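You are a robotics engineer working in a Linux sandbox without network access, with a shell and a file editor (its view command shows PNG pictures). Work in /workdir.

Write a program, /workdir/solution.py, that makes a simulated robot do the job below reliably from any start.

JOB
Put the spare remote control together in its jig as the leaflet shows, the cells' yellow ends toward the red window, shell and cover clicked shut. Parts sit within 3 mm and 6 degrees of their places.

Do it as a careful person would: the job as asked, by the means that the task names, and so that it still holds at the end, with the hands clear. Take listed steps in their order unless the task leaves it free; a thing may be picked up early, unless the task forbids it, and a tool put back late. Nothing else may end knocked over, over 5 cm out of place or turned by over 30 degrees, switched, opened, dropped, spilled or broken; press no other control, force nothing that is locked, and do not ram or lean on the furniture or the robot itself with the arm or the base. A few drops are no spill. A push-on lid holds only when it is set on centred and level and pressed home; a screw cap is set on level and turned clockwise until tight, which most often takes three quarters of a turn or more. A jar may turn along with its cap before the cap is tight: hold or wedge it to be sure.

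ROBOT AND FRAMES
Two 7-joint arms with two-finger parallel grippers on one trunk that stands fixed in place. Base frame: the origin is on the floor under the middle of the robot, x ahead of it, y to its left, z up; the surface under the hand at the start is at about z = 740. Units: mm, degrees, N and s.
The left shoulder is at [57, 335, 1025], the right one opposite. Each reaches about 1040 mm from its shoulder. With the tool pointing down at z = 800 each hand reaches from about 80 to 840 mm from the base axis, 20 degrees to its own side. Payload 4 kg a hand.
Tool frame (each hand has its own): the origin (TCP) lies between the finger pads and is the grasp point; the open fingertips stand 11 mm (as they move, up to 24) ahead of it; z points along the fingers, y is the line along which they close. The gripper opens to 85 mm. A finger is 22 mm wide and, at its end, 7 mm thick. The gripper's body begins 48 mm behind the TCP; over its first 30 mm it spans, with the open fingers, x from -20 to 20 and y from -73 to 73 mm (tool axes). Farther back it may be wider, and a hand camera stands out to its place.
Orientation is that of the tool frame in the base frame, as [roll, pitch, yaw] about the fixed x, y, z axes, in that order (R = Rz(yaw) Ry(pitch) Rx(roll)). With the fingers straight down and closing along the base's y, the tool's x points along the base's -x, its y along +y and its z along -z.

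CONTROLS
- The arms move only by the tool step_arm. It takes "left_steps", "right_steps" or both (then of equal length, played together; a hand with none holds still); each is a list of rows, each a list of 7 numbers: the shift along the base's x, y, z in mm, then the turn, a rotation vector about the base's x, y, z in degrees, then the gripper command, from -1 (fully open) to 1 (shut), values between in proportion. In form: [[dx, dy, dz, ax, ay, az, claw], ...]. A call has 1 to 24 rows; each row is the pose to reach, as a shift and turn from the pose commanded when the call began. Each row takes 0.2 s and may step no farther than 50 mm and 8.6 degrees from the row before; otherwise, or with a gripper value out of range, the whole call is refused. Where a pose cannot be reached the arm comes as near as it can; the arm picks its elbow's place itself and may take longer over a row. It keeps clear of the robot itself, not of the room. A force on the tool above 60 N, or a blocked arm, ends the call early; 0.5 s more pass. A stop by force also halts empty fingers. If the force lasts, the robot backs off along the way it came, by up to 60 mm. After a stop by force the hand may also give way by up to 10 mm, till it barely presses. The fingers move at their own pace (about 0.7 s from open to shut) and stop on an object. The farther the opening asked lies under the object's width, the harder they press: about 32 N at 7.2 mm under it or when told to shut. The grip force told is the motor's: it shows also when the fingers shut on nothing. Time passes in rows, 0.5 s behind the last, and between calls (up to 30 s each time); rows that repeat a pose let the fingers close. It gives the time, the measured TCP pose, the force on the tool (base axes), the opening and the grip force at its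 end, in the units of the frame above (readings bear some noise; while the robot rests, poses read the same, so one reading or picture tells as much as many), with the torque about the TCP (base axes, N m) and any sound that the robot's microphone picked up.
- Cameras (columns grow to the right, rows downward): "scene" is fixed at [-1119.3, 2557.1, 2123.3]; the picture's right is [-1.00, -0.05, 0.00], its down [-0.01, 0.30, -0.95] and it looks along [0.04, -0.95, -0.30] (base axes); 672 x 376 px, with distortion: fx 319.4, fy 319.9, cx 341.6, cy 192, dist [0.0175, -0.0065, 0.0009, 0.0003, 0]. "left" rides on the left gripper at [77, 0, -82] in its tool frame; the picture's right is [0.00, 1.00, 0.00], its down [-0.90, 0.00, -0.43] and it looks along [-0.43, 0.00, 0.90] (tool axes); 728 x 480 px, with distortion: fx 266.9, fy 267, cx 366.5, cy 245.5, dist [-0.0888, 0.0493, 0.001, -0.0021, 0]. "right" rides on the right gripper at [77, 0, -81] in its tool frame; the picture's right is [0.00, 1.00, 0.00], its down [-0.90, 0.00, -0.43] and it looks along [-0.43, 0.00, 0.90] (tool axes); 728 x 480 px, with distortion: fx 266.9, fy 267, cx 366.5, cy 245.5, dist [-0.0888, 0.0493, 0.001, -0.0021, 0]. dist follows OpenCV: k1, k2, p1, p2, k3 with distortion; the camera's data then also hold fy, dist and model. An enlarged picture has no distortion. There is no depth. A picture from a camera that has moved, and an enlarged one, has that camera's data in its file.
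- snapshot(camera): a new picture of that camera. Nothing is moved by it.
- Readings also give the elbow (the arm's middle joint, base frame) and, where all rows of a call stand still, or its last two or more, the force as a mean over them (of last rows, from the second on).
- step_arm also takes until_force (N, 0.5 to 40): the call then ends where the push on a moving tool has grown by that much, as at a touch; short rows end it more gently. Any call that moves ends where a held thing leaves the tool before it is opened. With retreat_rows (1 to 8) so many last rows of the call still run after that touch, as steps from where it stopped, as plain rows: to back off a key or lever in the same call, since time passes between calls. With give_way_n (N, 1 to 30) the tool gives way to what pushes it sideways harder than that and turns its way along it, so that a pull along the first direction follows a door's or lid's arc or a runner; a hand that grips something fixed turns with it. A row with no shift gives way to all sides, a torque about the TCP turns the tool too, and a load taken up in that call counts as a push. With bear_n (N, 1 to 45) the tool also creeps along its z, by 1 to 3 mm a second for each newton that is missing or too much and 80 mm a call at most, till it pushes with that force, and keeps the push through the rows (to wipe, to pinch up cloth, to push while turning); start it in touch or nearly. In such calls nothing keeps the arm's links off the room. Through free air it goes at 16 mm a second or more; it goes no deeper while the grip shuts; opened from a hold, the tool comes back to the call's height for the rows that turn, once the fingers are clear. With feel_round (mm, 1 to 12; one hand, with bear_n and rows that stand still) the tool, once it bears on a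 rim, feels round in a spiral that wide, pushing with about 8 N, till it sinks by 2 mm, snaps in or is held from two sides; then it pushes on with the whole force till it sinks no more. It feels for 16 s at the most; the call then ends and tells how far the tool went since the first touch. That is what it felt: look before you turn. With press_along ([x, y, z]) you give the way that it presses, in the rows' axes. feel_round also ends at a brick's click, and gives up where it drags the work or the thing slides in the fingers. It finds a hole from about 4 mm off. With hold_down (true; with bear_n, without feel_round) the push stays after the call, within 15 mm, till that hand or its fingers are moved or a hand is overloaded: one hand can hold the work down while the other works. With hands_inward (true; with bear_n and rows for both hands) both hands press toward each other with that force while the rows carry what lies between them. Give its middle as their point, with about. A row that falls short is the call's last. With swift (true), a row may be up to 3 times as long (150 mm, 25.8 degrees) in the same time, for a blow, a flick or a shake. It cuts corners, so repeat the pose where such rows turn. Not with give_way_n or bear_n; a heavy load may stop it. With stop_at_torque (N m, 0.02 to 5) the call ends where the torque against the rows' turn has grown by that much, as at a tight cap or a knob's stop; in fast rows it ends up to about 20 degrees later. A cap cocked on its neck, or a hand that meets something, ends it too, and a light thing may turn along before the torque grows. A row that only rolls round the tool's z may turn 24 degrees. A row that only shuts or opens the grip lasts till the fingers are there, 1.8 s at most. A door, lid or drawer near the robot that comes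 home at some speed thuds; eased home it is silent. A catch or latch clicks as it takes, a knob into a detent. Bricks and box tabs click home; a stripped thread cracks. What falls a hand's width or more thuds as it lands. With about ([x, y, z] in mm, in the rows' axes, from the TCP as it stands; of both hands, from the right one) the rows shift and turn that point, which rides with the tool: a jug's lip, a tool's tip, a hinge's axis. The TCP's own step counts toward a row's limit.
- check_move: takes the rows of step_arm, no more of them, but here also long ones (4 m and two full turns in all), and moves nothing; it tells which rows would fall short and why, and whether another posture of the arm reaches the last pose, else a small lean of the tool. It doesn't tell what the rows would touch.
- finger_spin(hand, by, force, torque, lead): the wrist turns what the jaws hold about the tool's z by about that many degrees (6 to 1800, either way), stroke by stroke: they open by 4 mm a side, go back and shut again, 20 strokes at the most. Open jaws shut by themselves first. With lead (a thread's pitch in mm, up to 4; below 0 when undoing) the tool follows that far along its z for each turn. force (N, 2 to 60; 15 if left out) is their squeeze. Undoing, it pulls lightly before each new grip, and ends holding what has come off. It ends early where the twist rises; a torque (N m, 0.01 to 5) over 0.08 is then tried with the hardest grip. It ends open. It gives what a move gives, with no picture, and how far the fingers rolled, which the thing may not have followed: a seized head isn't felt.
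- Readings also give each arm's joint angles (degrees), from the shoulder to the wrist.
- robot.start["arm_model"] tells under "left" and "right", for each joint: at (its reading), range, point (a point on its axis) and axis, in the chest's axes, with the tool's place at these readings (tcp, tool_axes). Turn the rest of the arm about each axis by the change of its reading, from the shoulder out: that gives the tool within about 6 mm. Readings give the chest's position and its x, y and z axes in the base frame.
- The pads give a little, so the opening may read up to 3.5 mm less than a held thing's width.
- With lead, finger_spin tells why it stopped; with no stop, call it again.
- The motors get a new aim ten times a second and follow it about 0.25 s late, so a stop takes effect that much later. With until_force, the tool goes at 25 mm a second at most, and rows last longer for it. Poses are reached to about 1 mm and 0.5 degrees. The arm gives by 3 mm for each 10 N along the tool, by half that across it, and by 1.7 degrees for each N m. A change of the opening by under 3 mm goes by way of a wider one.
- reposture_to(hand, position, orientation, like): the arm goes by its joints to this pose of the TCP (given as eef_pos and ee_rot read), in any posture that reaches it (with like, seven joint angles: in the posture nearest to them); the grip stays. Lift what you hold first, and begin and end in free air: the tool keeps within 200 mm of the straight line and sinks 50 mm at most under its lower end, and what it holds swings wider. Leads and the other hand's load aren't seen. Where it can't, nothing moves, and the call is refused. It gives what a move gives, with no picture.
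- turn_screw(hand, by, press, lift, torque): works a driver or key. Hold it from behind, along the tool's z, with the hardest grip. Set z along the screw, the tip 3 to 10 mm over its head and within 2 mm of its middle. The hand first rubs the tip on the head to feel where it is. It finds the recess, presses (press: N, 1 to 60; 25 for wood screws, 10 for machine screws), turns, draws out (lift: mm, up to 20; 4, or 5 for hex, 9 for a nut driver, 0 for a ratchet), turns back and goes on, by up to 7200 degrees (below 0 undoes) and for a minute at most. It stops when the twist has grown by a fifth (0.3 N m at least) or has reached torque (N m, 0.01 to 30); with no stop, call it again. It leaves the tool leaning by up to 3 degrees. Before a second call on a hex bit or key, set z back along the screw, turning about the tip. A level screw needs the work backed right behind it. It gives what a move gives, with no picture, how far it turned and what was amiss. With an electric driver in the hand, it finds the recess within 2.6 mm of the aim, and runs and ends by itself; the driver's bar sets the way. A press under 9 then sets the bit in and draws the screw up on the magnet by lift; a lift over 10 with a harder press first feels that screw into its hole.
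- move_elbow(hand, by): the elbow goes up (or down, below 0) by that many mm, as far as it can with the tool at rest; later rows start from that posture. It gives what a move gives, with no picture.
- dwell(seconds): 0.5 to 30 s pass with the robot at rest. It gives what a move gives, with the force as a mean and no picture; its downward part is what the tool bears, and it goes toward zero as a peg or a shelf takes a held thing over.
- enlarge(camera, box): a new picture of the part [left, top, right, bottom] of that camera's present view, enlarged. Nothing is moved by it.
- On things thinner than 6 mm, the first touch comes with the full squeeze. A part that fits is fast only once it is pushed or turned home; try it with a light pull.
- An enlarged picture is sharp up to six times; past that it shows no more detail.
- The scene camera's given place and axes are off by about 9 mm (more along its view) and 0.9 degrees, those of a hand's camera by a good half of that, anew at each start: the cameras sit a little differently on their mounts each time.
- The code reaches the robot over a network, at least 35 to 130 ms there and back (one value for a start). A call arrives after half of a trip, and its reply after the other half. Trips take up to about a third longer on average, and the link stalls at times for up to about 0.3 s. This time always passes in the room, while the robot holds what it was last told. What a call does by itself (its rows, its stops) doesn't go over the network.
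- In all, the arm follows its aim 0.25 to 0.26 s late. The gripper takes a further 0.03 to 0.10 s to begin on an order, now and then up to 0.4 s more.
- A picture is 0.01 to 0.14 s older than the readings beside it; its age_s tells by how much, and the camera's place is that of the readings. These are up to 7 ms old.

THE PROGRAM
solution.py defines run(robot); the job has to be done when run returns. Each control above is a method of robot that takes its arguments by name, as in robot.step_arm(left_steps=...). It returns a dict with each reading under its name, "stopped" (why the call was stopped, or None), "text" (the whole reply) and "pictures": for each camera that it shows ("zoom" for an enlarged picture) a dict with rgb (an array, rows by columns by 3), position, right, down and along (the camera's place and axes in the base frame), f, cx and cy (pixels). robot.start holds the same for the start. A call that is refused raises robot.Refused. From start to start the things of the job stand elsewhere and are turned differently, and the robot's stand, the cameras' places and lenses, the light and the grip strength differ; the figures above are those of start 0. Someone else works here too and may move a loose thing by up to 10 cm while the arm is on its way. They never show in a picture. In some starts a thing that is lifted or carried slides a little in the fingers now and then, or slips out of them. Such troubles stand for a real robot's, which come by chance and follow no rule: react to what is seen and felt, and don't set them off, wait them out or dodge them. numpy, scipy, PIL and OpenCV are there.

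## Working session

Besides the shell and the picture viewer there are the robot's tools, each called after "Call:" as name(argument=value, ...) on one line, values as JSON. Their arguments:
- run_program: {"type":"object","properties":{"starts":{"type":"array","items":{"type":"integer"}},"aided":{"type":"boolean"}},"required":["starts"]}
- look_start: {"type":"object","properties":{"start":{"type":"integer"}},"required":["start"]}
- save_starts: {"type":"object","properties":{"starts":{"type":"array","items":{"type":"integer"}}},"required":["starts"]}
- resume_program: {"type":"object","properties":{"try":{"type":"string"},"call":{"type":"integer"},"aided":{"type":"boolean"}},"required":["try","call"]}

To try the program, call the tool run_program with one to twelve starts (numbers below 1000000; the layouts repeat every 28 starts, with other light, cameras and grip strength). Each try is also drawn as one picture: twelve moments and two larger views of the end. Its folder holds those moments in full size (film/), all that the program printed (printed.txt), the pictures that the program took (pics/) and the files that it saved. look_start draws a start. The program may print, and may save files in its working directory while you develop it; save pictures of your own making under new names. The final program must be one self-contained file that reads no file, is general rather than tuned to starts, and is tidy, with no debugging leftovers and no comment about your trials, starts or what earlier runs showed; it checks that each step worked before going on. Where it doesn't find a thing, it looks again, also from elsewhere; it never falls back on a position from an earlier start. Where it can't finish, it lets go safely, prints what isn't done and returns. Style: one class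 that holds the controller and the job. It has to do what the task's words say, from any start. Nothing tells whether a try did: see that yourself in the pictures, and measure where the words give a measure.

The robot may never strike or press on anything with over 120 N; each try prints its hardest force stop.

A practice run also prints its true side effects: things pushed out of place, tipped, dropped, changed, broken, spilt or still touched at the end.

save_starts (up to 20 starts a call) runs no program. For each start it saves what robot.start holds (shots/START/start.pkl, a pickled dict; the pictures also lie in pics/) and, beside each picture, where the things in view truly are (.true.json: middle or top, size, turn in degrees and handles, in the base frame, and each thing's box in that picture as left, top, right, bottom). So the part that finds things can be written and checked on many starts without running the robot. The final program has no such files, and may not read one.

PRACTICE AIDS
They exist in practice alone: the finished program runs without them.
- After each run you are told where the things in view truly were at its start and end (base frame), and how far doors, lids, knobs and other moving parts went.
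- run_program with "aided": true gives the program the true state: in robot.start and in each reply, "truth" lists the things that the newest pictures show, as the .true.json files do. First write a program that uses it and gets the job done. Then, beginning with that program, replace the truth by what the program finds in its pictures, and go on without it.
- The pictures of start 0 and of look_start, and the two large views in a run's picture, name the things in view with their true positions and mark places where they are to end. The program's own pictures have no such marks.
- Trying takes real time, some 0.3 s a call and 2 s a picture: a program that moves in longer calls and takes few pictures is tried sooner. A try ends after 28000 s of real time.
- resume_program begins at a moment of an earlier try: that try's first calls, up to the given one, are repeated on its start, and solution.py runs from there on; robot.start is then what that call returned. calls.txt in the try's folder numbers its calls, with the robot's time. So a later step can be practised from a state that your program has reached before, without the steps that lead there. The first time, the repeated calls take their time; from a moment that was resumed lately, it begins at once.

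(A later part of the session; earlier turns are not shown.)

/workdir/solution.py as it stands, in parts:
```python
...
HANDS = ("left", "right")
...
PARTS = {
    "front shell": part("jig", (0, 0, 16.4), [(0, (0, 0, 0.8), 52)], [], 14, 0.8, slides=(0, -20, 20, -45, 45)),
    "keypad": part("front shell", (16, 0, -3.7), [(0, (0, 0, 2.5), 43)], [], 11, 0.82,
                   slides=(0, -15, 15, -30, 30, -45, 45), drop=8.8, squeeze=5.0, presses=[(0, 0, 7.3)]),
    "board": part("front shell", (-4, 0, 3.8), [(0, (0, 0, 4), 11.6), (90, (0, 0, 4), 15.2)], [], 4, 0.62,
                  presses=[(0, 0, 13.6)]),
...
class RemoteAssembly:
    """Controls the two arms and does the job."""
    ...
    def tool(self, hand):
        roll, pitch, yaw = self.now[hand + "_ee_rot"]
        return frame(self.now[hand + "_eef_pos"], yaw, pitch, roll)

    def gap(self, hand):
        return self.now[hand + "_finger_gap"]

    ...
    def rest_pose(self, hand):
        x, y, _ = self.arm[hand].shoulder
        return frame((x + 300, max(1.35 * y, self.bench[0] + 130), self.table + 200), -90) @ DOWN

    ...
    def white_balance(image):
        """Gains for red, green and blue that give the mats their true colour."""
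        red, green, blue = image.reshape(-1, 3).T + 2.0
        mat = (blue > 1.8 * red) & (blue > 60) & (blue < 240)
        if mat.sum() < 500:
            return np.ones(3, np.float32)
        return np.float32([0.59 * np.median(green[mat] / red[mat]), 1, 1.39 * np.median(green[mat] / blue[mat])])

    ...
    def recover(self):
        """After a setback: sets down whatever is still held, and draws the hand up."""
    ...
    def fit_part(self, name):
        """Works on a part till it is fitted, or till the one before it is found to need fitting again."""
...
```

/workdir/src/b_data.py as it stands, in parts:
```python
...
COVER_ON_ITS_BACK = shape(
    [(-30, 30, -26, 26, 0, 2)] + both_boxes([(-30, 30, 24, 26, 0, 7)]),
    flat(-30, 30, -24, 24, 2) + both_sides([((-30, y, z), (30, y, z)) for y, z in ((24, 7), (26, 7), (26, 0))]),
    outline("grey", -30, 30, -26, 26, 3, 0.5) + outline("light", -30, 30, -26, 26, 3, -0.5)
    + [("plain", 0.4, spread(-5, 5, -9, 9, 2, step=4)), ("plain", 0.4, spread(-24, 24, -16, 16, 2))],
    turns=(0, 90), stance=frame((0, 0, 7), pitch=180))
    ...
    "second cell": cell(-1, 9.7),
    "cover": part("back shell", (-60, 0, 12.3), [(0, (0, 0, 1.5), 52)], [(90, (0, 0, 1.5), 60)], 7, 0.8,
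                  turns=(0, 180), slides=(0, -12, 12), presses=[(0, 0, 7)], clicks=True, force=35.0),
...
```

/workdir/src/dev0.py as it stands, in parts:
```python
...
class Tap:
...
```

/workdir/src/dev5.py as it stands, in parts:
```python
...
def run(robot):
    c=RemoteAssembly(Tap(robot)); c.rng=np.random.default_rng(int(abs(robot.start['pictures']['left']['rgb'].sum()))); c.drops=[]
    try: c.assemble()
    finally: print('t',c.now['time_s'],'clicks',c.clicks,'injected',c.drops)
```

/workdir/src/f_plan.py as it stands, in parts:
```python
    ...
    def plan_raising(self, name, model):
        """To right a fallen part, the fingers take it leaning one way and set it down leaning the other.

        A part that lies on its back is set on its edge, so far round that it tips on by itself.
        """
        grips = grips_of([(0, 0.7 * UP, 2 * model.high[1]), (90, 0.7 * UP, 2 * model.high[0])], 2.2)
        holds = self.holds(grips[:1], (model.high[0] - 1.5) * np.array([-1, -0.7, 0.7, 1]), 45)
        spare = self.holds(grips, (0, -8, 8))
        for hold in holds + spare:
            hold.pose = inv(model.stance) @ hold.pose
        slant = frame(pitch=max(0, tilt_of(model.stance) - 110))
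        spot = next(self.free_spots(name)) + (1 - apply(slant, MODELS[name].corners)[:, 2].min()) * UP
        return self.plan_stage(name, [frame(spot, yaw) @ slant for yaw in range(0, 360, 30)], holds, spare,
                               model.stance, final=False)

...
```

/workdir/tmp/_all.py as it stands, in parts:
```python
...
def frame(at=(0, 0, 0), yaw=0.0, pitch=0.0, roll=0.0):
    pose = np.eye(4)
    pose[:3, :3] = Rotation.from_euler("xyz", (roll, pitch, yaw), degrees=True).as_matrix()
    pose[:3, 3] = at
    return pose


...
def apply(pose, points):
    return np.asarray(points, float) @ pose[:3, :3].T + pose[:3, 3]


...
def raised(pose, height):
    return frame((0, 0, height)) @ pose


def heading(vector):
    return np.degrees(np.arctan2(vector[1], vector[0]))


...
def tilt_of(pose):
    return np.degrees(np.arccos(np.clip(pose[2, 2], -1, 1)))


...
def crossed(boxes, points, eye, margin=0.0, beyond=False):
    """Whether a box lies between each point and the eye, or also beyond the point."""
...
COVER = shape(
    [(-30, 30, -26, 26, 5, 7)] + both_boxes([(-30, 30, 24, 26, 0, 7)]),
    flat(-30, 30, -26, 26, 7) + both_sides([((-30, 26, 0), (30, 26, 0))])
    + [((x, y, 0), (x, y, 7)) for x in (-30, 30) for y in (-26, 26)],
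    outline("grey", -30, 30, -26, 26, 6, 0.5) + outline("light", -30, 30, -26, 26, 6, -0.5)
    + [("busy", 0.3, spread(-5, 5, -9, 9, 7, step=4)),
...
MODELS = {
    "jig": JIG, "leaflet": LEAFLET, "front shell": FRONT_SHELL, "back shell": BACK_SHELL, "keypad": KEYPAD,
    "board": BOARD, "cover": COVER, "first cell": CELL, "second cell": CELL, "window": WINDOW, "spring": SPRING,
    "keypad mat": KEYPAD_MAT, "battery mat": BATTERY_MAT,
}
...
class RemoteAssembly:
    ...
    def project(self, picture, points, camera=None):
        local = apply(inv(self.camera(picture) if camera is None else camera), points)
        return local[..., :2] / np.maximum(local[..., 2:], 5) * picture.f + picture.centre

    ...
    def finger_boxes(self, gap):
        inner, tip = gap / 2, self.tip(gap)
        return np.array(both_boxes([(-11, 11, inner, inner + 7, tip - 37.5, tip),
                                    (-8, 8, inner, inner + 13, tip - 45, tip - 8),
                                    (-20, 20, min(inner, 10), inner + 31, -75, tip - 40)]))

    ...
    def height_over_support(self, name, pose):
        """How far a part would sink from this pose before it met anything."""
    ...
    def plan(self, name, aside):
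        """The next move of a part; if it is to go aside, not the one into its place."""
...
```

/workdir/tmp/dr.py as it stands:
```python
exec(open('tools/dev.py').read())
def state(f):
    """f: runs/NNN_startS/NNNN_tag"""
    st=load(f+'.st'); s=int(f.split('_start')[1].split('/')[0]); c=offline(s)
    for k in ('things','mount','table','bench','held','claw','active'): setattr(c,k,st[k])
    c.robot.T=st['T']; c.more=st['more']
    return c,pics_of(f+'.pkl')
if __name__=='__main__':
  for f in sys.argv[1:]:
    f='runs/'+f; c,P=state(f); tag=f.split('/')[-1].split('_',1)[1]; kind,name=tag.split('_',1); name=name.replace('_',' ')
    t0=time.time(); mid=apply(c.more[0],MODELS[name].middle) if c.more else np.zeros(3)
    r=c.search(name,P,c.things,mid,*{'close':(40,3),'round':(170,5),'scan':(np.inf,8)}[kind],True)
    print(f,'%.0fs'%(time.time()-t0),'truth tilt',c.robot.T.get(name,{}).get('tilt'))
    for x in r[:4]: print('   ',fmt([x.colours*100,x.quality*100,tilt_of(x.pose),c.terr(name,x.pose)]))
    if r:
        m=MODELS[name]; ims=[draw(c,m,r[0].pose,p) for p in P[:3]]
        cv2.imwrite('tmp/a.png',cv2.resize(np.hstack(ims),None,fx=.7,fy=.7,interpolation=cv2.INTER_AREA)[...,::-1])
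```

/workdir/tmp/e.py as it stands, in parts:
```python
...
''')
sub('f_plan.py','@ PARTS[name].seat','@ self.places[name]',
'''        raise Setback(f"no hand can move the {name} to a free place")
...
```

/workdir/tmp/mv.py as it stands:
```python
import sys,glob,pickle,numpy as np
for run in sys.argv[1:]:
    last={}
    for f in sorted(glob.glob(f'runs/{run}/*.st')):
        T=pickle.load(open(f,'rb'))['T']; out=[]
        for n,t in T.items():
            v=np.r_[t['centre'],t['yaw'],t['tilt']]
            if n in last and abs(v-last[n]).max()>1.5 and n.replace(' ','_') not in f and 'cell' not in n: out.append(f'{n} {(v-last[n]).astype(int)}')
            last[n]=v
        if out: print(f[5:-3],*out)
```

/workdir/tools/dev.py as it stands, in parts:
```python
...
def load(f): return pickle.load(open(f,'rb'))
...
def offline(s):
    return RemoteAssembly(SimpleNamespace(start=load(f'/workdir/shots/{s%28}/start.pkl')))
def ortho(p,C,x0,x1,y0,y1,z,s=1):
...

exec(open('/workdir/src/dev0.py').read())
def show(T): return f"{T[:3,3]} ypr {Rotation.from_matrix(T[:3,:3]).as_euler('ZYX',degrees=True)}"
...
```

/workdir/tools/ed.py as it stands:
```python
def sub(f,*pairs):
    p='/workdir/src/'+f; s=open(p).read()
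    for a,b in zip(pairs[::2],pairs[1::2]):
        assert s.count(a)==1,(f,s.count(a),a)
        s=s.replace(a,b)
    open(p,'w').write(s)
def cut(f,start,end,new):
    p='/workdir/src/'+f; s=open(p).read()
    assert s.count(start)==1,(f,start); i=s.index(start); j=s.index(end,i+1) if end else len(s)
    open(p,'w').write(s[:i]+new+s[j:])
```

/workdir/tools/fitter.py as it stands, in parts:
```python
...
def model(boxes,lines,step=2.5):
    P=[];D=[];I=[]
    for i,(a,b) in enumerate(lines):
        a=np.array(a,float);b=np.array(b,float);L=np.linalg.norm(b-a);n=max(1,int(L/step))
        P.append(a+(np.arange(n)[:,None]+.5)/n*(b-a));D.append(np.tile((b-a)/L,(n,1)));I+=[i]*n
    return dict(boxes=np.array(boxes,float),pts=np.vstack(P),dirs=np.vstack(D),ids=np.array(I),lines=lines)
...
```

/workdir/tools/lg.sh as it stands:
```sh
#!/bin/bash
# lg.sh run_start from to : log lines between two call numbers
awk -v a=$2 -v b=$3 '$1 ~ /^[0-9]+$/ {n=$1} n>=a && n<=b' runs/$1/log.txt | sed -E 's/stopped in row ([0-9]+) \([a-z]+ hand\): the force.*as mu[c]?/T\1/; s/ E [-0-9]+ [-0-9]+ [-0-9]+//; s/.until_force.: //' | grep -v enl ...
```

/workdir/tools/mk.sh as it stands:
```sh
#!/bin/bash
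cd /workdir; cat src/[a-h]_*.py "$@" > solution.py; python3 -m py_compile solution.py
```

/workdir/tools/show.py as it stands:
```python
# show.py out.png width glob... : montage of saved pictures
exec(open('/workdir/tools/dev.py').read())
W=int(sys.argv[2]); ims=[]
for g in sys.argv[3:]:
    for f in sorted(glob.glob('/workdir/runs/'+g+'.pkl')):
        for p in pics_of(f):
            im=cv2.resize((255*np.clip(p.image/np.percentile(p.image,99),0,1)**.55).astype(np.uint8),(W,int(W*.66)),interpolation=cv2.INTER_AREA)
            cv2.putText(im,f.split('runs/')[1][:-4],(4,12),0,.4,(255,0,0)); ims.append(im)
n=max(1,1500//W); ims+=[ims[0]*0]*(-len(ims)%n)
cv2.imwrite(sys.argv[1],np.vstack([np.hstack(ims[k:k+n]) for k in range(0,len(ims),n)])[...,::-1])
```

```bash
cd /workdir; export OMP_NUM_THREADS=1; sed -i 's/\[(90, (0, 0, 1.5), 60)\], 7, 0.8,/[(90, (0, 0, 1.5), 60)], 7, 0.84,/' src/b_data.py; cat tmp/pr.py | head -30; cat > tmp/fl.py <<'EOF'
exec(open('tmp/dr.py').read().split("if __name__")[0])
rng=np.random.default_rng(1)
for f in ('028_start44/0875_close_cover','025_start38/0586_close_cover','028_start46/0654_close_cover','025_start40/0605_close_cover'):
  c,P=state('runs/'+f)
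  for k in range(4):
    jig=c.things['jig']
    p=jig@frame((rng.uniform(-90,20),rng.choice([-1,1])*rng.uniform(85,110),0),rng.uniform(0,360))@COVER_ON_ITS_BACK.stance
    p=raised(p,20); p=raised(p,-c.height_over_support('cover',p))
    c.things['cover']=p; out=[]; t0=time.time()
    for j in range(4):
        try: m=c.plan('cover',False)
        except Setback as e: out.append(str(e)); break
        if not m: out.append('drag'); break
        s=c.things['cover']
        out.append(f"{m.hand} w{m.hold.width} lean {180-tilt_of(s@m.hold.pose):.0f}->{180-tilt_of(m.goal@m.hold.pose):.0f} tilt {tilt_of(m.goal):.0f} c{m.cost:.1f}")
        c.things['cover']=m.goal
        if tilt_of(m.goal)<100: break
    print(f[:11],'%.0fs'%(time.time()-t0),out,flush=True)
EOF
python3 tmp/fl.py
```

```text
exec(open('tmp/pl.py').read().split('def one')[0])
def one(a):
    s,n,k=a
    c,T=world(s); rng=np.random.default_rng(s*7+k)
    order=list(PARTS)
    for m in order[:order.index(n)]: c.things[m]=c.seat(m)
    seat=c.seat(n); start=c.things.pop(n,frame((150,150,0))@seat)
    M=FALLEN[n][k%len(FALLEN[n])]
    for _ in range(100):
        u=rng.random(); p=start[:3,3]*(1-u)+seat[:3,3]*u+rng.normal(size=3)*25
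        P=frame((p[0],p[1],800),rng.random()*360)@M.stance
        h=c.height_over_support(n,P); P=raised(P,-h)
        if c.clearance(apply(raised(P,0.3),MODELS[n].bulk),c.obstacles('left',n))>0 and P[2,3]<760: break
    c.things[n]=P; o=f'{s:2d} {n} at {P[:3,3].round()} '
    lean=lambda r:'%s%.0f/%.0f c%.1f'%(r.hand[0].upper(),180-tilt_of((c.things[n]@r.hold.pose)),r.hold.width,r.cost)
    t0=time.time()
    for k in range(4):
        try: r=c.plan(n,False)
        except Setback as e: o+=f'XXX {e}'; break
        o+=lean(r)+f'(tilt {tilt_of(r.goal):.0f}) > '; c.things[n]=r.goal
        if r.final: break
    return o+f' {time.time()-t0:.0f}s'
from multiprocessing import Pool
if __name__=='__main__':
    with Pool(2) as p: print('\n'.join(p.map(one,[(s,n,k) for s in range(0,28,4) for n in FALLEN for k in range(2)])))
028_start44 10s ['left w60.0 lean 0->0 tilt 180 c0.0', 'left w52.0 lean 45->65 tilt 70 c2.0']
028_start44 8s ['left w52.0 lean 0->0 tilt 180 c0.0', 'left w52.0 lean 45->65 tilt 70 c2.0']
028_start44 1s ['right w52.0 lean 30->80 tilt 70 c3.7']
028_start44 1s ['left w52.0 lean 30->80 tilt 70 c3.6']
025_start38 1s ['left w52.0 lean 40->70 tilt 70 c2.2']
025_start38 0s ['right w52.0 lean 40->70 tilt 70 c2.2']
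025_start38 1s ['left w52.0 lean 45->65 tilt 70 c2.0']
025_start38 5s ['left w52.0 lean 0->0 tilt 180 c0.0', 'left w52.0 lean 45->65 tilt 70 c2.0']
028_start46 8s ['left w52.0 lean 0->0 tilt 180 c0.0', 'right w52.0 lean 45->65 tilt 70 c2.0']
028_start46 0s ['left w52.0 lean 35->75 tilt 70 c2.8']
028_start46 1s ['left w52.0 lean 40->70 tilt 70 c2.2']
028_start46 1s ['left w52.0 lean 45->65 tilt 70 c2.0']
025_start40 0s ['left w52.0 lean 45->65 tilt 70 c2.8']
025_start40 5s ['left w52.0 lean 0->0 tilt 180 c0.0', 'right w52.0 lean 45->65 tilt 70 c2.0']
025_start40 5s ['left w52.0 lean 0->0 tilt 180 c0.0', 'right w52.0 lean 45->65 tilt 70 c2.0']
025_start40 5s ['left w52.0 lean 10->10 tilt 180 c1.2', 'right w52.0 lean 45->65 tilt 70 c2.0']
```

```bash
cd /workdir; cat > tmp/e1.py <<'EOF'
exec(open('/workdir/tools/ed.py').read())
sub('f_plan.py','''        holds = self.holds(grips[:1], (model.high[0] - 1.5) * np.array([-1, -0.7, 0.7, 1]), 45)
''','''        swing = min(round(tilt_of(model.stance)), 110)
        holds = self.holds(grips[:1], (model.high[0] - 1.5) * np.array([-1, -0.7, 0.7, 1]), swing / 2)
''','frame(pitch=max(0, tilt_of(model.stance) - 110))','frame(pitch=tilt_of(model.stance) - swing)')
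EOF
python3 tmp/e1.py; export OMP_NUM_THREADS=1; python3 tmp/fl.py; cat src/dev4.py src/dev6.py; tools/lg.sh 028_start44 836 851
```

```text
028_start44 6s ['left w60.0 lean 0->0 tilt 180 c0.0', 'left w52.0 lean 55->55 tilt 70 c2.0']
028_start44 5s ['left w52.0 lean 0->0 tilt 180 c0.0', 'left w52.0 lean 55->55 tilt 70 c2.0']
028_start44 5s ['left w52.0 lean 0->0 tilt 180 c0.0', 'right w52.0 lean 55->55 tilt 70 c2.0']
028_start44 5s ['left w52.0 lean 0->0 tilt 180 c0.0', 'right w52.0 lean 55->55 tilt 70 c2.0']
025_start38 5s ['left w52.0 lean 0->0 tilt 180 c0.0', 'left w52.0 lean 55->55 tilt 70 c2.0']
025_start38 3s ['left w52.0 lean 0->0 tilt 180 c0.0', 'left w52.0 lean 50->60 tilt 70 c2.2']
025_start38 1s ['left w52.0 lean 55->55 tilt 70 c2.0']
025_start38 3s ['left w52.0 lean 0->0 tilt 180 c0.0', 'left w52.0 lean 50->60 tilt 70 c2.2']
028_start46 5s ['left w52.0 lean 0->0 tilt 180 c0.0', 'right w52.0 lean 55->55 tilt 70 c2.0']
028_start46 3s ['left w52.0 lean 10->10 tilt 180 c0.7', 'right w52.0 lean 55->55 tilt 70 c2.0']
028_start46 5s ['left w52.0 lean 0->0 tilt 180 c0.0', 'left w52.0 lean 55->55 tilt 70 c2.0']
028_start46 0s ['left w52.0 lean 55->55 tilt 70 c2.0']
025_start40 0s ['left w52.0 lean 50->60 tilt 70 c3.1']
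025_start40 3s ['left w52.0 lean 0->0 tilt 180 c0.0', 'right w52.0 lean 50->60 tilt 70 c2.2']
025_start40 3s ['left w52.0 lean 0->0 tilt 180 c0.0', 'right w52.0 lean 50->60 tilt 70 c2.2']
025_start40 3s ['left w52.0 lean 10->10 tilt 180 c1.2', 'right w52.0 lean 55->55 tilt 70 c2.0']
def run(robot):
    robot=Tap(robot); c=RemoteAssembly(robot); pics=[]
    restore(c)
    for n,p in PARTS.items():
      try:
        for k in range(3):
            P=c.things[n]; pics=c.close_ups(n,P,count=2); others={a:b for a,b in c.things.items() if a!=n}
            c.keep('close_'+n,pics,P)
            r=c.search(n,pics,others,apply(P,MODELS[n].middle),20,3)
            e=terr(c,n,r[0].pose) if r else None
            c.note('seen',n,*([r[0].colours,r[0].quality,e] if r else []))
            if not r or norm(e[:3])>4:
                c.things.update({a:tpose(a,t) for a,t in robot.T.items() if a==n}); continue
            c.things[n]=r[0].pose
            m=c.plan(n); seat=c.seat(n); final=norm((m.goal-seat)[:3,3])<1
            c.note('plan',n,m.hand,180-tilt_of(m.hold.pose),m.hold.width,m.opening,final)
            c.pick(n,m); c.place(m,p.depth if final else 0,p.drop if final else 0)
            if final: break
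        for k in range(2):
            pics=c.close_ups(n,c.things[n],count=2); c.keep('set_'+n,pics,c.things[n]); f=c.refit(n,pics,c.things[n],2)
            c.note('set',n,untwist(inv(m.goal)@f.pose),f.quality,'truth',terr(c,n,m.goal))
            if k or not p.presses: break
            for q in p.presses: c.press(n,q,p.force)
        c.things[n]=f.pose if f.quality>0.4 else m.goal
      except (Setback,robot.Refused) as e:
        print(n,'FAILED',str(e)[:200]); break
    print(c.now['time_s'])
def run(robot):
    def p(t,a): print(t,a['left_eef_pos'][2],a['left_finger_gap'],a['left_finger_force'],a['left_force'][2],(a['stopped'] or '')[:40],[l for l in a['text'].split('\n') if 'left_' not in l and 'right' not in l and 'joints' not in l and 'chest' not in l and 'time' not in l and 'pic' not in l]); return a
    a=p('s',robot.start); z0=a['left_eef_pos'][2]
    for dz,gaps in ((0,(62,56,50,42)),(0,(56,42)),(0,(47,)),(2,(42,))):
        for g in gaps: a=p(g,robot.step_arm(left_steps=[[0,0,0,0,0,0,1-g/42.5]]*5))
        a=robot.step_arm(left_steps=[[0,0,0,0,0,0,1-68/42.5]]*5)
        a=p('back',robot.step_arm(left_steps=[[0,0,round(z0+dz+(1 if gaps==(47,) else 0)-a['left_eef_pos'][2]),0,0,0,1-68/42.5]]*4))
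836 t1905 step r 2 P 774.8 -210.9 835.8 R 179.8 -6.4 -0.2 g 51.8 F 1 -1 0 J 10 65 1 36 0 73 -10  
837 t1909 repo r 0 P 775.0 -210.4 835.4 R 173.9 -2.5 66.3 g 51.8 F -0 0 0 J 10 65 0 36 1 73 56  
## INJECT cover 30
838 t1915 step r 22 P 578.4 161.0 835.2 R 179.7 -14.3 89.8 g 42.3 F -0 2 0 J 35 61 -11 48 -1 62 51  
## SETBACK cover it slipped from the fingers
839 t1916 step r 2 P 578.4 161.0 835.2 R 179.7 -14.3 89.8 g 42.3 F 0 1 0 J 35 61 -11 48 -1 62 51  
840 t1920 step r 14 P 361.7 -405.3 942.3 R 179.8 -0.1 36.6 g 42.3 F -0 -1 1 J -6 8 9 119 -2 53 53  
841 t1926 repo l 0 P 361.6 443.3 938.4 R -179.9 0.0 -74.2 g 85.1 F 0 0 0 J -20 10 1 118 -0 52 95  
842 t1929 step l 9 P 558.6 114.2 961.1 R 180.0 0.1 -117.8 g 85.1 F -0 -0 0 J 14 37 -16 72 10 73 87  
843 t1932 repo l 0 P 558.9 115.6 962.2 R -179.9 0.0 -118.3 g 85.1 F 0 -0 0 J 23 35 -0 72 0 72 95  
845 t1937 repo l 0 P 559.1 116.1 961.8 R 179.8 -0.1 -23.9 g 85.1 F 0 -0 0 J 23 35 1 73 -0 72 1  
846 t1938 step l 2 P 626.9 149.0 960.5 R 179.8 0.0 -18.4 g 85.1 F -1 0 0 J 18 43 2 58 -2 79 2  
848 t1944 repo l 0 P 627.2 149.0 960.1 R 179.8 0.1 77.2 g 85.1 F -0 -0 -0 J 19 43 3 59 -2 78 -94  
849 t1945 step l 2 P 581.6 210.5 961.7 R 179.7 0.1 81.9 g 85.1 F -1 -1 0 J 14 34 2 75 -1 71 -94  
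851 t1952 step l 6 P 658.5 104.2 805.4 R -179.9 -0.1 39.2 g 85.1 F -0 0 1 J 18 58 -6 57 6 65 -63  
```

```bash
cd /workdir; grep -n -A14 "def restore" src/dev*.py | cut -c1-220 | head -30; ls runs/028_start44 | grep -v "pkl\|\.st" | head; ls runs/028_start44/pics | head -5
```

```text
calls.txt
film
film.png
log.txt
notes.txt
pics
printed.txt
solution.py
000_left.json
000_left.png
000_right.json
000_right.png
000_scene.json
```

```bash
cd /workdir; cat src/dev3.py | cut -c1-200 | head -20; cat runs/028_start44/pics/000_left.json | head -c 700; sed -n '836,842p' runs/028_start44/calls.txt | cut -c1-200
```

```text
def run(robot):
    robot=Tap(robot); c=RemoteAssembly(robot); pics=[]
    c.note_bench(c.shoot('right'))
    for h in ('right','left'): c.repose(h,c.rest_pose(h))
    pics+=c.sweep('left',650,(560,350,140),-90)
    pics+=c.sweep('right',650,(-460,-280,-100,60),-90)
    c.things={n:tpose(n,t) for n,t in robot.T.items() if n in MODELS}
    J=c.things['jig']; c.things['leaflet']=frame((J[0,3]+195,J[1,3],740),-90)
    c.keep('survey',pics)
    for h in ('right','left'):
        pics=c.calibrate(h); f=c.solve_mount(h,pics,J); c.keep('jig_'+h,pics); c.note('cal',h,f.quality,untwist(inv(J)@f.pose))
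    c.things['jig']=f.pose
    for n,p in PARTS.items():
      try:
        for k in range(3):
            P=c.things[n]; pics=c.close_ups(n,P); others={a:b for a,b in c.things.items() if a!=n}
            c.keep('close_'+n,pics,P)
            r=c.search(n,pics,others,apply(P,MODELS[n].middle),20,3)
            e=terr(c,n,r[0].pose) if r else None
            c.note('seen',n,*([r[0].colours,r[0].quality,e] if r else []))
{"position": [449.3, 342.4, 1081.0], "right": [-0.0, 1.0, 0.0016], "down": [0.9016, -0.0006, 0.4327], "along": [0.4327, 0.0014, -0.9016], "f": 266.9, "cx": 366.5, "cy": 245.5, "fy": 267.0, "dist": [-0.0888, 0.0493, 0.001, -0.0021, 0], "model": "radial", "age_s": 0.14}836 1905.3 s step_arm
837 1909.4 s reposture_to
838 1914.9 s step_arm
839 1915.9 s step_arm
840 1920.1 s step_arm
841 1926.3 s reposture_to
842 1929.4 s step_arm
```

```bash
cd /workdir; cat > tools/rs.py <<'EOF'
"""rs.py RUN/SET name [DROP] : builds a solution.py that goes on with part `name` from the saved state (after a slip)"""
exec(open('/workdir/tmp/dr.py').read().split("if __name__")[0])
import base64,subprocess
run,tag=sys.argv[1].split('/'); name=sys.argv[2]; s=int(run.split('start')[1])
st=load(f'runs/{run}/{tag}.st'); start=load(f'shots/{s%28}/start.pkl')
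bal={};lens={}
for h in HANDS:
    rgb=cv2.imread(f'runs/{run}/pics/000_{h}.png')[...,::-1]; bal[h]=RemoteAssembly.white_balance(rgb); j=json.load(open(f'runs/{run}/pics/000_{h}.json'))
    lens[h]=dict(j,shape=rgb.shape)
things=dict(st['things'])
if name not in things and st['more']: things[name]=st['more'][0]
keep={k:v for k,v in start.items() if k not in('pictures','truth','text')}
blob=base64.b64encode(pickle.dumps(dict(keep=keep,bal=bal,lens=lens,things=things,mount=st['mount'],table=st['table'],bench=st['bench'],T=st['T']))).decode()
open('tmp/_rs.py','w').write(f'''
import base64
DROP={sys.argv[3] if len(sys.argv)>3 else 0}
def run(robot):
    S=pickle.loads(base64.b64decode("{blob}")); r=Tap(robot); now=robot.start
    r.start=dict(S['keep'],pictures={{h:dict(S['lens'][h],rgb=np.zeros(S['lens'][h]['shape'],np.uint8)) for h in HANDS}})
    c=RemoteAssembly(r); r.T=dict(S['T'],**r.T); c.now=now; c.aim={{h:c.tool(h) for h in HANDS}}; c.balance=S['bal']
    c.things,c.mount,c.table,c.bench=S['things'],S['mount'],S['table'],S['bench']
    c.active=max(HANDS,key=lambda h:norm((c.tool(h)-c.rest_pose(h))[:3,3]))
    c.claw={{h:1-c.gap(h)/42.5 for h in HANDS}}; c.claw={{h:max(-1,v) for h,v in c.claw.items()}}
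    c.fitted=list(PARTS)[:list(PARTS).index("{name}")]; c.clicks=sum(PARTS[n].clicks for n in c.fitted); c.effort["{name}"]=1
    c.rng=np.random.default_rng(1); c.drops=[]
    try:
        c.recover(); c.fit_part("{name}")
    finally: print('t',c.now['time_s'],'clicks',c.clicks,c.fitted)
''')
subprocess.run(['tools/mk.sh','src/dev0.py','src/dev5.py','tmp/_rs.py'])
EOF
python3 tools/rs.py 028_start44/0850_round_cover cover; ls -la solution.py
```

```text
-rw-r--r-- 1 agent agent 107801 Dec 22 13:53 solution.py
```

Call:
resume_program(try="runs/028_start44", call=839, aided=true)

```text
start 44: the program ran to its end; ended at 2665 s after 464 calls; force stops 0; side effects: none; picture: runs/029_start44/film.png
truly, at the start (base frame, mm): front shell middle [527.0, 437.0, 757.0], turned -99.0 degrees; rubber keypad middle [604.0, 409.0, 757.0], turned -99.0 degrees; green circuit board middle [737.0, 456.0, 752.0], turned 67.0 degrees; red window middle [545.0, -215.0, 755.0], turned -90.0 degrees; spring contact middle [709.0, -20.0, 747.0], turned 153.0 degrees; back shell middle [700.0, -180.0, 759.0], turned -90.0 degrees; battery cell middle [477.0, -337.0, 747.0], turned 84.0 degrees; battery cell middle [569.0, -128.0, 752.0], turned -78.0 degrees; battery cover middle [771.0, -209.0, 746.0], turned 0.0 degrees; keypad mat middle [606.0, 425.0, 746.0], turned -99.0 degrees; remote jig middle [580.0, 100.0, 755.0], turned -90.0 degrees; battery mat middle [620.0, -180.0, 753.0], turned -90.0 degrees
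truly, at the end (base frame, mm): front shell middle [580.0, 100.0, 760.0], turned -90.0 degrees; rubber keypad middle [580.0, 85.0, 757.0], turned -90.0 degrees; green circuit board middle [580.0, 104.0, 767.0], turned -90.0 degrees; red window middle [580.0, 16.0, 769.0], turned -90.0 degrees; spring contact middle [581.0, 185.0, 772.0], turned -90.0 degrees; back shell middle [580.0, 100.0, 773.0], turned -90.0 degrees; battery cell middle [769.0, 188.0, 747.0], turned -90.0 degrees; battery cell middle [571.0, 157.0, 773.0], turned -90.0 degrees; battery cover middle [580.0, 160.0, 779.0], turned -90.0 degrees; remote jig middle [580.0, 100.0, 755.0], turned -90.0 degrees; keypad mat middle [606.0, 425.0, 746.0], turned -99.0 degrees; remote leaflet middle [875.0, 100.0, 873.0], turned -90.0 degrees; battery mat middle [620.0, -180.0, 753.0], turned -90.0 degrees
Setback with the cover: the cover is not where it was
Setback with the cover: the cover does not go into its place
Setback with the cover: the cover does not go into its place
Setback with the cover: the cover does not go into its place
t 2665.1 clicks 4 ['front shell', 'keypad', 'board', 'window', 'back shell', 'spring', 'first cell', 'second cell', 'cover']
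```

```bash
cd /workdir; grep -v " miss " runs/029_start44/notes.txt | cut -c1-150 | head -90; grep -n "pop\|snap" runs/029_start44/log.txt | cut -c1-220
```

```text
11 seen cover [104.0 90.28 165.8 [-0.1 -0.2 -0.6 -0.2 166.0]]
19 seen cover [77.6 65.65 165.0 [-0.5 0.1 -0.1 180.0 166.0]]
35 seen cover [80.2 68.83 165.8 [-0.3 0.1 -0.1 179.9 166.0]]
35 located cover [-0.3 0.1 -0.1 179.9 166.0]
35 plan cover left 9.2 60.0 76.0 False 0.2
38 hover cover [0.0 -0.0 0.0 -0.0 -0.0 -0.0] 0.00
38 SETBACK cover the cover is not where it was
49 seen cover [105.2 89.29 178.9 [-0.2 0.4 -0.2 0.5 180.0]]
57 seen cover [90.6 82.22 177.6 [-0.0 0.7 -0.3 -179.7 180.0]]
57 located cover [-0.0 0.7 0.6 -179.7 180.0]
57 plan cover left 55.1 52.0 62.0 False 2.0
61 hover cover [0.4 0.5 1.2 -0.2 0.1 -0.0] 0.88
66 grip cover [-0.0 -0.0 -0.6 0.1 0.1 -0.3] 52.0
68 held cover [0.7 0.3 0.1 -0.0 -1.1 0.1] 0.99 [2.1 -0.9 6.8 0.3 1.5 -0.1] 1.00 52.0
74 held cover [-0.1 0.4 0.1 -0.0 -1.9 0.1] 0.81 [0.9 0.3 1.2 0.1 0.0 0.2] 1.00 52.0
87 seen cover [103.1 93.08 0.9 [0.6 0.8 -0.6 -0.5 0.0]]
95 seen cover [98.1 79.49 1.2 [0.4 0.4 0.1 179.6 0.0]]
95 located cover [0.4 0.4 0.2 179.6 0.0]
95 plan cover left 1.2 52 68 True 0.0
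97 hover cover [0.5 0.2 -1.0 0.6 0.4 -0.1] 0.92
101 grip cover [-0.2 -0.2 -0.5 0.2 -0.1 -0.0] 52.0
103 held cover [0.3 -0.1 -0.0 0.2 0.9 -0.2] 0.79 [0.3 0.2 -0.9 0.3 -1.2 -0.3] 0.93 52.0
107 held cover [-0.3 0.0 -0.0 0.2 -0.6 -0.3] 0.78 [0.5 -0.1 -1.1 0.4 -1.5 -0.3] 0.88 52.0
114 down cover [0 0] 0.0 [-1.0 -0.5 13.6 -0.6 0.5 0.2]
124 down cover [1 0] 0.0 [1.1 3.1 13.0 -0.8 1.3 -0.1]
134 down cover [-1 0] 0.0 [-1.1 0.7 12.4 -0.4 -1.6 0.3]
137 held cover [-0.2 0.3 -0.0 0.1 2.4 -0.2] 0.94 [0.3 0.1 -0.8 0.3 1.9 -0.2] 0.99 52.0
146 down cover [0 0] 0.0 [1.1 1.2 13.3 0.1 0.7 0.1]
153 down cover [0 1] 0.0 [0.1 4.3 12.2 1.3 -0.6 0.3]
163 down cover [0 -1] 0.0 [0.3 -0.5 13.6 0.0 1.1 0.2]
173 down cover [1.8 0] 0.0 [1.8 1.0 13.6 -0.2 0.8 0.3]
183 down cover [-1.8 0] 0.0 [-3.5 2.7 13.0 -0.5 -1.8 0.3]
184 SETBACK cover the cover does not go into its place
188 held cover [-0.3 0.2 -0.0 0.1 2.6 -0.2] 0.87 [-0.4 0.2 0.1 0.3 2.8 -0.2] 0.87 52.0
200 seen cover [100.0 79.71 0.8 [0.1 -0.5 -0.1 179.7 0.0]]
200 located cover [0.1 -0.5 0.0 179.7 0.0]
200 plan cover left 0.8 52 68 True 0.0
203 hover cover [-0.2 0.5 -0.6 0.1 -0.4 -0.1] 0.90
207 grip cover [0.4 -0.5 -1.0 0.0 0.0 0.2] 52.1
209 held cover [0.3 0.1 -0.0 0.0 1.4 -0.0] 0.82 [0.8 0.3 -0.8 -0.0 0.8 -0.1] 0.96 52.1
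211 held cover [-0.4 0.2 -0.0 0.1 -0.0 -0.1] 0.84 [-0.0 0.3 -0.6 -0.0 -0.4 -0.2] 1.00 52.1
219 down cover [0 0] 0.0 [-0.6 0.8 12.7 0.5 1.0 0.2]
229 down cover [1 0] 0.0 [1.3 4.2 12.1 0.0 0.3 0.0]
239 down cover [-1 0] 0.0 [-1.3 1.0 12.4 -0.3 -0.2 0.2]
242 held cover [-0.4 0.3 -0.0 -0.1 0.6 0.1] 0.94 [-0.1 0.3 -0.4 -0.3 0.4 0.0] 0.98 52.1
250 down cover [0 0] 0.0 [-0.4 2.0 13.2 -0.4 -0.2 0.3]
260 down cover [0 1] 0.0 [1.0 3.9 12.7 -0.1 1.2 0.1]
268 down cover [0 -1] 0.0 [-0.2 -0.4 12.7 0.5 0.8 0.1]
276 down cover [1.8 0] 0.0 [1.5 1.0 12.8 -0.1 1.0 0.0]
286 down cover [-1.8 0] 0.0 [-4.1 0.3 12.8 -0.3 -1.9 0.1]
287 SETBACK cover the cover does not go into its place
291 held cover [-0.3 0.2 -0.0 -0.1 0.8 0.1] 0.77 [-0.5 0.3 0.3 -0.3 1.0 0.2] 0.84 52.1
304 seen cover [96.4 73.55 0.9 [0.3 0.3 -0.1 -0.2 0.0]]
304 located cover [0.3 0.3 0.1 -0.2 0.0]
304 plan cover left 0.9 52 68 True 0.0
307 hover cover [0.6 0.5 -0.6 -0.0 1.1 -0.2] 0.95
311 grip cover [0.1 0.2 -0.1 0.1 -0.0 -0.2] 52.1
313 held cover [0.3 -0.1 -0.0 0.2 1.4 -0.2] 0.80 [1.0 0.2 -1.1 0.2 0.6 -0.4] 0.94 52.1
315 held cover [0.8 0.2 0.1 0.1 -3.7 -0.3] 0.86 [0.2 0.1 -0.8 0.2 -0.6 -0.4] 0.89 52.1
324 down cover [0 0] 0.0 [-0.5 1.6 11.6 0.6 1.4 0.0]
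334 down cover [1 0] 0.0 [0.9 2.3 11.4 -0.2 0.7 0.4]
341 down cover [-1 0] 0.0 [-0.9 0.1 11.2 0.5 -0.2 0.1]
344 held cover [0.4 0.4 -0.0 0.1 -2.0 -0.3] 0.66 [0.5 0.2 0.1 0.6 -2.7 -1.0] 0.80 52.2
353 down cover [0 0] 0.0 [0.1 1.6 10.6 1.0 -1.1 -0.0]
363 down cover [0 1] 0.0 [0.2 3.5 11.2 -0.3 0.6 0.4]
373 down cover [0 -1] 0.0 [-0.1 2.8 10.8 -0.3 -0.3 0.3]
383 down cover [1.8 0] 0.0 [0.6 2.2 10.1 0.7 -1.6 0.3]
393 down cover [-1.8 0] 0.0 [-3.5 -0.4 10.6 -1.2 -1.7 0.2]
394 SETBACK cover the cover does not go into its place
398 held cover [1.2 0.4 -0.0 0.1 -1.0 -0.3] 0.66 [1.4 0.1 -0.2 0.8 -1.5 -1.2] 0.79 52.2
410 seen cover [99.9 80.50 0.8 [-0.4 -0.4 -0.5 -179.7 0.0]]
410 located cover [-0.4 -0.4 0.0 -179.7 0.0]
410 plan cover left 0.8 52 68 True 0.0
412 hover cover [-0.1 0.0 -0.6 0.1 -0.5 -0.2] 0.91
416 grip cover [0.3 -0.4 -0.4 -0.0 0.1 0.2] 52.2
418 held cover [0.4 0.0 -0.0 0.1 1.3 -0.0] 0.82 [1.0 0.2 -0.8 0.1 0.7 -0.1] 0.96 52.2
420 held cover [-0.2 0.1 -0.0 0.1 -0.2 -0.2] 0.80 [1.0 0.3 -0.8 0.1 0.7 -0.1] 0.95 52.2
429 down cover [0 0] 0.0 [1.1 4.4 12.9 -0.0 1.1 1.4]
437 down cover [1 0] 0.0 [0.3 2.8 12.7 0.9 0.8 -0.2]
447 down cover [-1 0] 0.0 [-3.3 -0.0 12.2 0.5 -1.9 0.2]
450 held cover [-0.2 0.2 -0.0 0.0 0.2 -0.1] 0.95 [0.7 0.3 -0.4 0.2 1.4 0.1] 0.95 52.2
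455 down cover [0 0] 0.0 [0.7 -0.6 0.4 0.8 -0.5 -0.3]
459 press cover [8] -0.5 4
464 set cover [0.6 0.2 0.0 -0.5 1.3 -0.3] 0.83 truth [0.3 0.5 0.5 0.0 0.0]
625:455 t2648 step l 8 P 579.6 159.8 799.1 R -179.2 -0.4 -90.2 g 52.2 F -1 -1 1 J 21 46 5 85 -5 48 76 E 346 228 1316 {'until_force': 4} stopped in row 8 (left hand): the force on the tool changed by as much heard: snap
```

```bash
cd /workdir; python3 tools/show.py tmp/a.png 500 '029_start44/0011_close*' '029_start44/0107_held*' '029_start44/0315_held*' '029_start44/0450_held*'; tools/lg.sh 029_start44 33 40; tools/lg.sh 029_start44 106 116; python3 tmp/mv.py 029_start44 | head -20
```

```text
33 t2016 repo l 0 P 654.3 117.1 814.4 R -179.8 0.0 -119.6 g 85.4 F 1 -0 0 J 20 56 -0 60 0 64 100  
34 t2016 step l 1 P 658.0 111.1 814.8 R -179.8 0.0 -120.1 g 85.4 F -0 -0 -1 J 20 56 -0 58 0 65 100  
## seen cover [80.2 68.83 165.8 [-0.3 0.1 -0.1 179.9 166.0]]
## located cover [-0.3 0.1 -0.1 179.9 166.0]
## plan cover left 9.2 60.0 76.0 False 0.2
36 t2037 repo l 0 P 658.1 111.2 815.1 R 179.8 -0.1 -1.5 g 85.4 F 0 0 0 J 20 56 1 58 -2 65 -18  
37 t2038 step l 2 P 664.9 113.3 801.5 R 180.0 9.0 1.1 g 76.0 F -1 0 0 J 18 66 1 39 -4 83 -18  
## hover cover [0.0 -0.0 0.0 -0.0 -0.0 -0.0] 0.00
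## SETBACK cover the cover is not where it was
39 t2039 step l 2 P 664.8 113.2 801.5 R 180.0 9.0 1.1 g 76.0 F -1 -0 -0 J 18 66 1 40 -4 83 -18  
40 t2040 step l 4 P 665.4 113.3 836.3 R 180.0 9.0 1.1 g 76.0 F 0 0 1 J 18 65 1 37 -4 87 -18  
106 t2211 step l 8 P 578.8 160.8 816.9 R -179.9 1.0 -89.6 g 52.0 F 0 -0 0 J 21 45 4 83 -2 52 73  
## held cover [-0.3 0.0 -0.0 0.2 -0.6 -0.3] 0.78 [0.5 -0.1 -1.1 0.4 -1.5 -0.3] 0.88 52.0
108 t2213 step l 3 P 581.8 161.6 812.6 R -179.4 -0.8 -89.6 g 52.0 F 0 0 7 J 19 45 3 84 -3 50 75  
109 t2214 step l 3 P 582.0 161.1 812.5 R -179.3 -0.9 -89.6 g 52.0 F 0 1 7 J 19 45 3 84 -4 50 75  
## miss [-1.8 0.0 -4.7] 83.7
110 t2215 step l 3 P 581.4 160.8 812.4 R -179.2 -0.9 -89.6 g 52.0 F 0 2 9 J 19 45 3 84 -4 50 75  
## miss [-1.2 0.3 -4.6] 84.1
111 t2216 step l 3 P 581.0 160.5 812.4 R -179.1 -1.0 -89.6 g 52.0 F -1 1 10 J 19 45 3 84 -4 50 75  
## miss [-0.8 0.6 -4.6] 84.2
112 t2217 step l 3 P 580.6 161.0 812.0 R -178.9 -1.1 -89.7 g 52.0 F 2 -1 9 J 19 45 3 85 -4 49 75  
113 t2218 step l 2 P 580.3 160.8 812.9 R 179.9 0.1 -89.6 g 52.0 F 2 -1 8 J 20 46 3 83 -3 52 74  
114 t2220 step l 11 P 580.0 161.9 812.4 R 179.6 0.1 -89.5 g 52.0 F 0 1 1 J 20 46 3 82 -3 52 74 {4} T3h
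## down cover [0 0] 0.0 [-1.0 -0.5 13.6 -0.6 0.5 0.2]
115 t2220 step l 1 P 579.3 162.5 812.3 R 179.1 0.4 -89.4 g 52.0 F 0 0 8 J 20 46 3 82 -3 53 74  
116 t2221 step l 1 P 578.7 161.3 812.2 R 179.7 -0.2 -89.8 g 52.0 F -1 2 8 J 19 46 3 83 -3 52 74  
029_start44/0137_held_cover front shell [-2  0  0  0  0] window [-2  0  0  0  0] back shell [-2  0  0  0  0]
```

View /workdir/tmp/a.png

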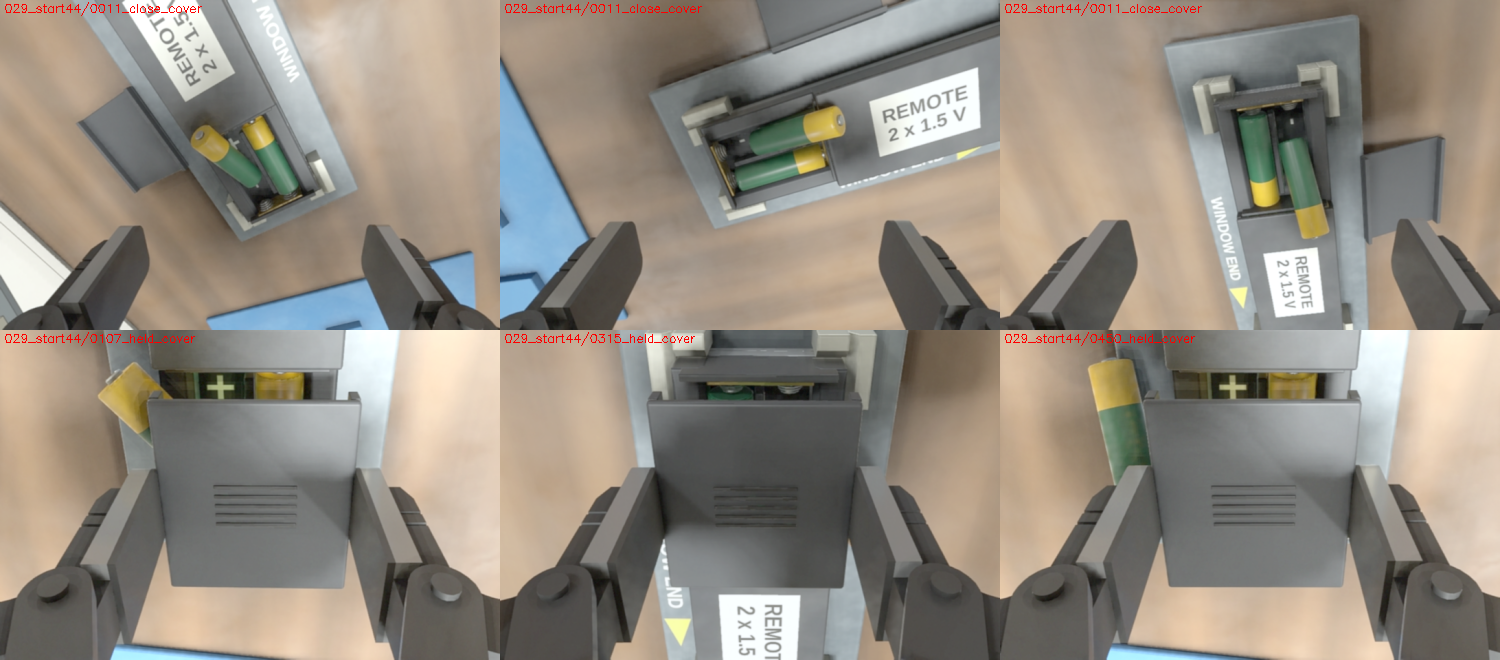

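```bash
cd /workdir; ls runs/029_start44/pics | head -40 | tr '\n' ' '; grep -n enlarge runs/029_start44/log.txt | head -14 | tr '\n' ' '
```

```text
1004_zoom.json 1004_zoom.png 1008_zoom.json 1008_zoom.png 1039_zoom.json 1039_zoom.png 1090_zoom.json 1090_zoom.png 1096_zoom.json 1096_zoom.png 1099_zoom.json 1099_zoom.png 1102_zoom.json 1102_zoom.png 1106_zoom.json 1106_zoom.png 1112_zoom.json 1112_zoom.png 1114_zoom.json 1114_zoom.png 1145_zoom.json 1145_zoom.png 1194_zoom.json 1194_zoom.png 1201_zoom.json 1201_zoom.png 1204_zoom.json 1204_zoom.png 1207_zoom.json 1207_zoom.png 1211_zoom.json 1211_zoom.png 1217_zoom.json 1217_zoom.png 1219_zoom.json 1219_zoom.png 1248_zoom.json 1248_zoom.png 1302_zoom.json 1302_zoom.png 5:5 enlarge 8:8 enlarge 11:11 enlarge 14:13 enlarge 17:16 enlarge 20:19 enlarge 23:21 enlarge 26:24 enlarge 29:27 enlarge 31:29 enlarge 34:32 enlarge 37:35 enlarge 43:38 enlarge 50:43 enlarge 
```

```bash
cd /workdir; ls runs/029_start44/pics | grep "^8[67].*png" | tr '\n' ' '; python3 - <<'EOF'
import cv2,glob,numpy as np
fs=sorted(glob.glob('/workdir/runs/029_start44/pics/87*_zoom.png'))[-2:]
print(fs); cv2.imwrite('/workdir/tmp/a.png',np.hstack([cv2.resize(cv2.imread(f),(600,400)) for f in fs]))
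EOF
```

```text
[]Traceback (most recent call last):
  File "<stdin>", line 3, in <module>
    return _nx.concatenate(arrs, 1, dtype=dtype, casting=casting)
           ~~~~~~~~~~~~~~~^^^^^^^^^^^^^^^^^^^^^^^^^^^^^^^^^^^^^^^
ValueError: need at least one array to concatenate
```

View /workdir/tmp/a.png

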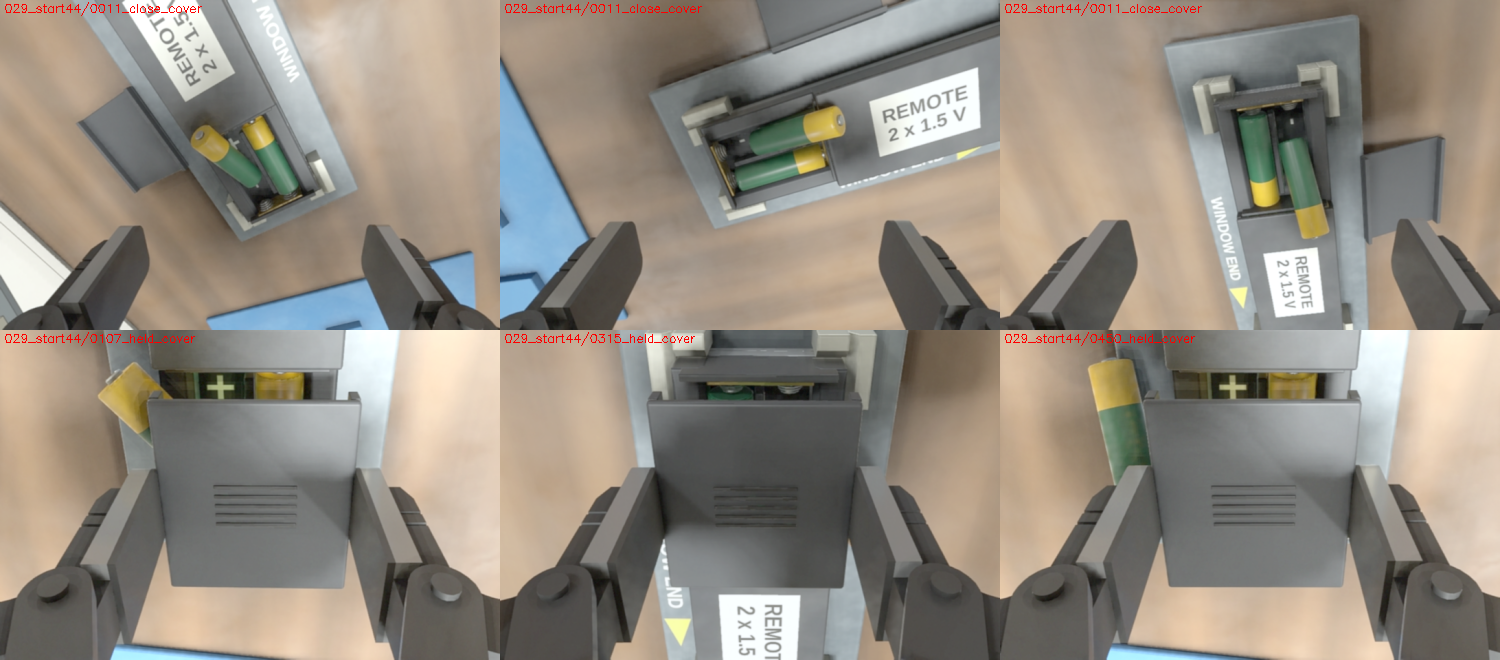

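```bash
cd /workdir; cat > tmp/t.py <<'EOF'
exec(open('tmp/dr.py').read().split("if __name__")[0])
c,P=state('runs/029_start44/0035_close_cover'); pose=c.more[0]
tool=frame((664.9,113.3,801.5),1.1,9.0,180.0); eye=(tool@c.mount['left'])[:3,3]; print('eye',eye,'leaflet',c.things['leaflet'][:3,3],heading(c.things['leaflet'][:3,0]))
pts=apply(pose,COVER.points)
for n,(pl,b,m) in dict({n:(p,MODELS[n].boxes,-.25) for n,p in c.things.items()},fingers=(tool,c.finger_boxes(76),1),own=(pose,COVER.boxes,-.25)).items():
    print(n,'%.2f'%crossed(b,apply(inv(pl),pts),apply(inv(pl),eye),m).mean(),end='; ')
print(); print(c.project(P[0],apply(pose,COVER.middle),tool@c.mount['left']), apply(inv(tool@c.mount['left']),apply(pose,COVER.corners)))
EOF
python3 tmp/t.py
```

```text
eye [745.78 111.23 868.39] leaflet [781.92 101.23 740.  ] -88.63293546469104
jig 0.19; leaflet 0.00; keypad mat 0.00; battery mat 0.00; front shell 0.00; keypad 0.00; board 0.00; window 0.00; back shell 0.00; spring 0.00; first cell 0.00; second cell 0.00; fingers 0.00; own 0.47; 
[381.07 253.22] [[ 26.92  33.5  158.47]
 [ 26.83  30.79 164.93]
 [ 26.9  -14.45 138.36]
 [ 26.81 -17.16 144.81]
 [-33.08  33.8  157.81]
 [-33.16  31.09 164.26]
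 [-33.1  -14.15 137.69]
 [-33.18 -16.86 144.14]]
```

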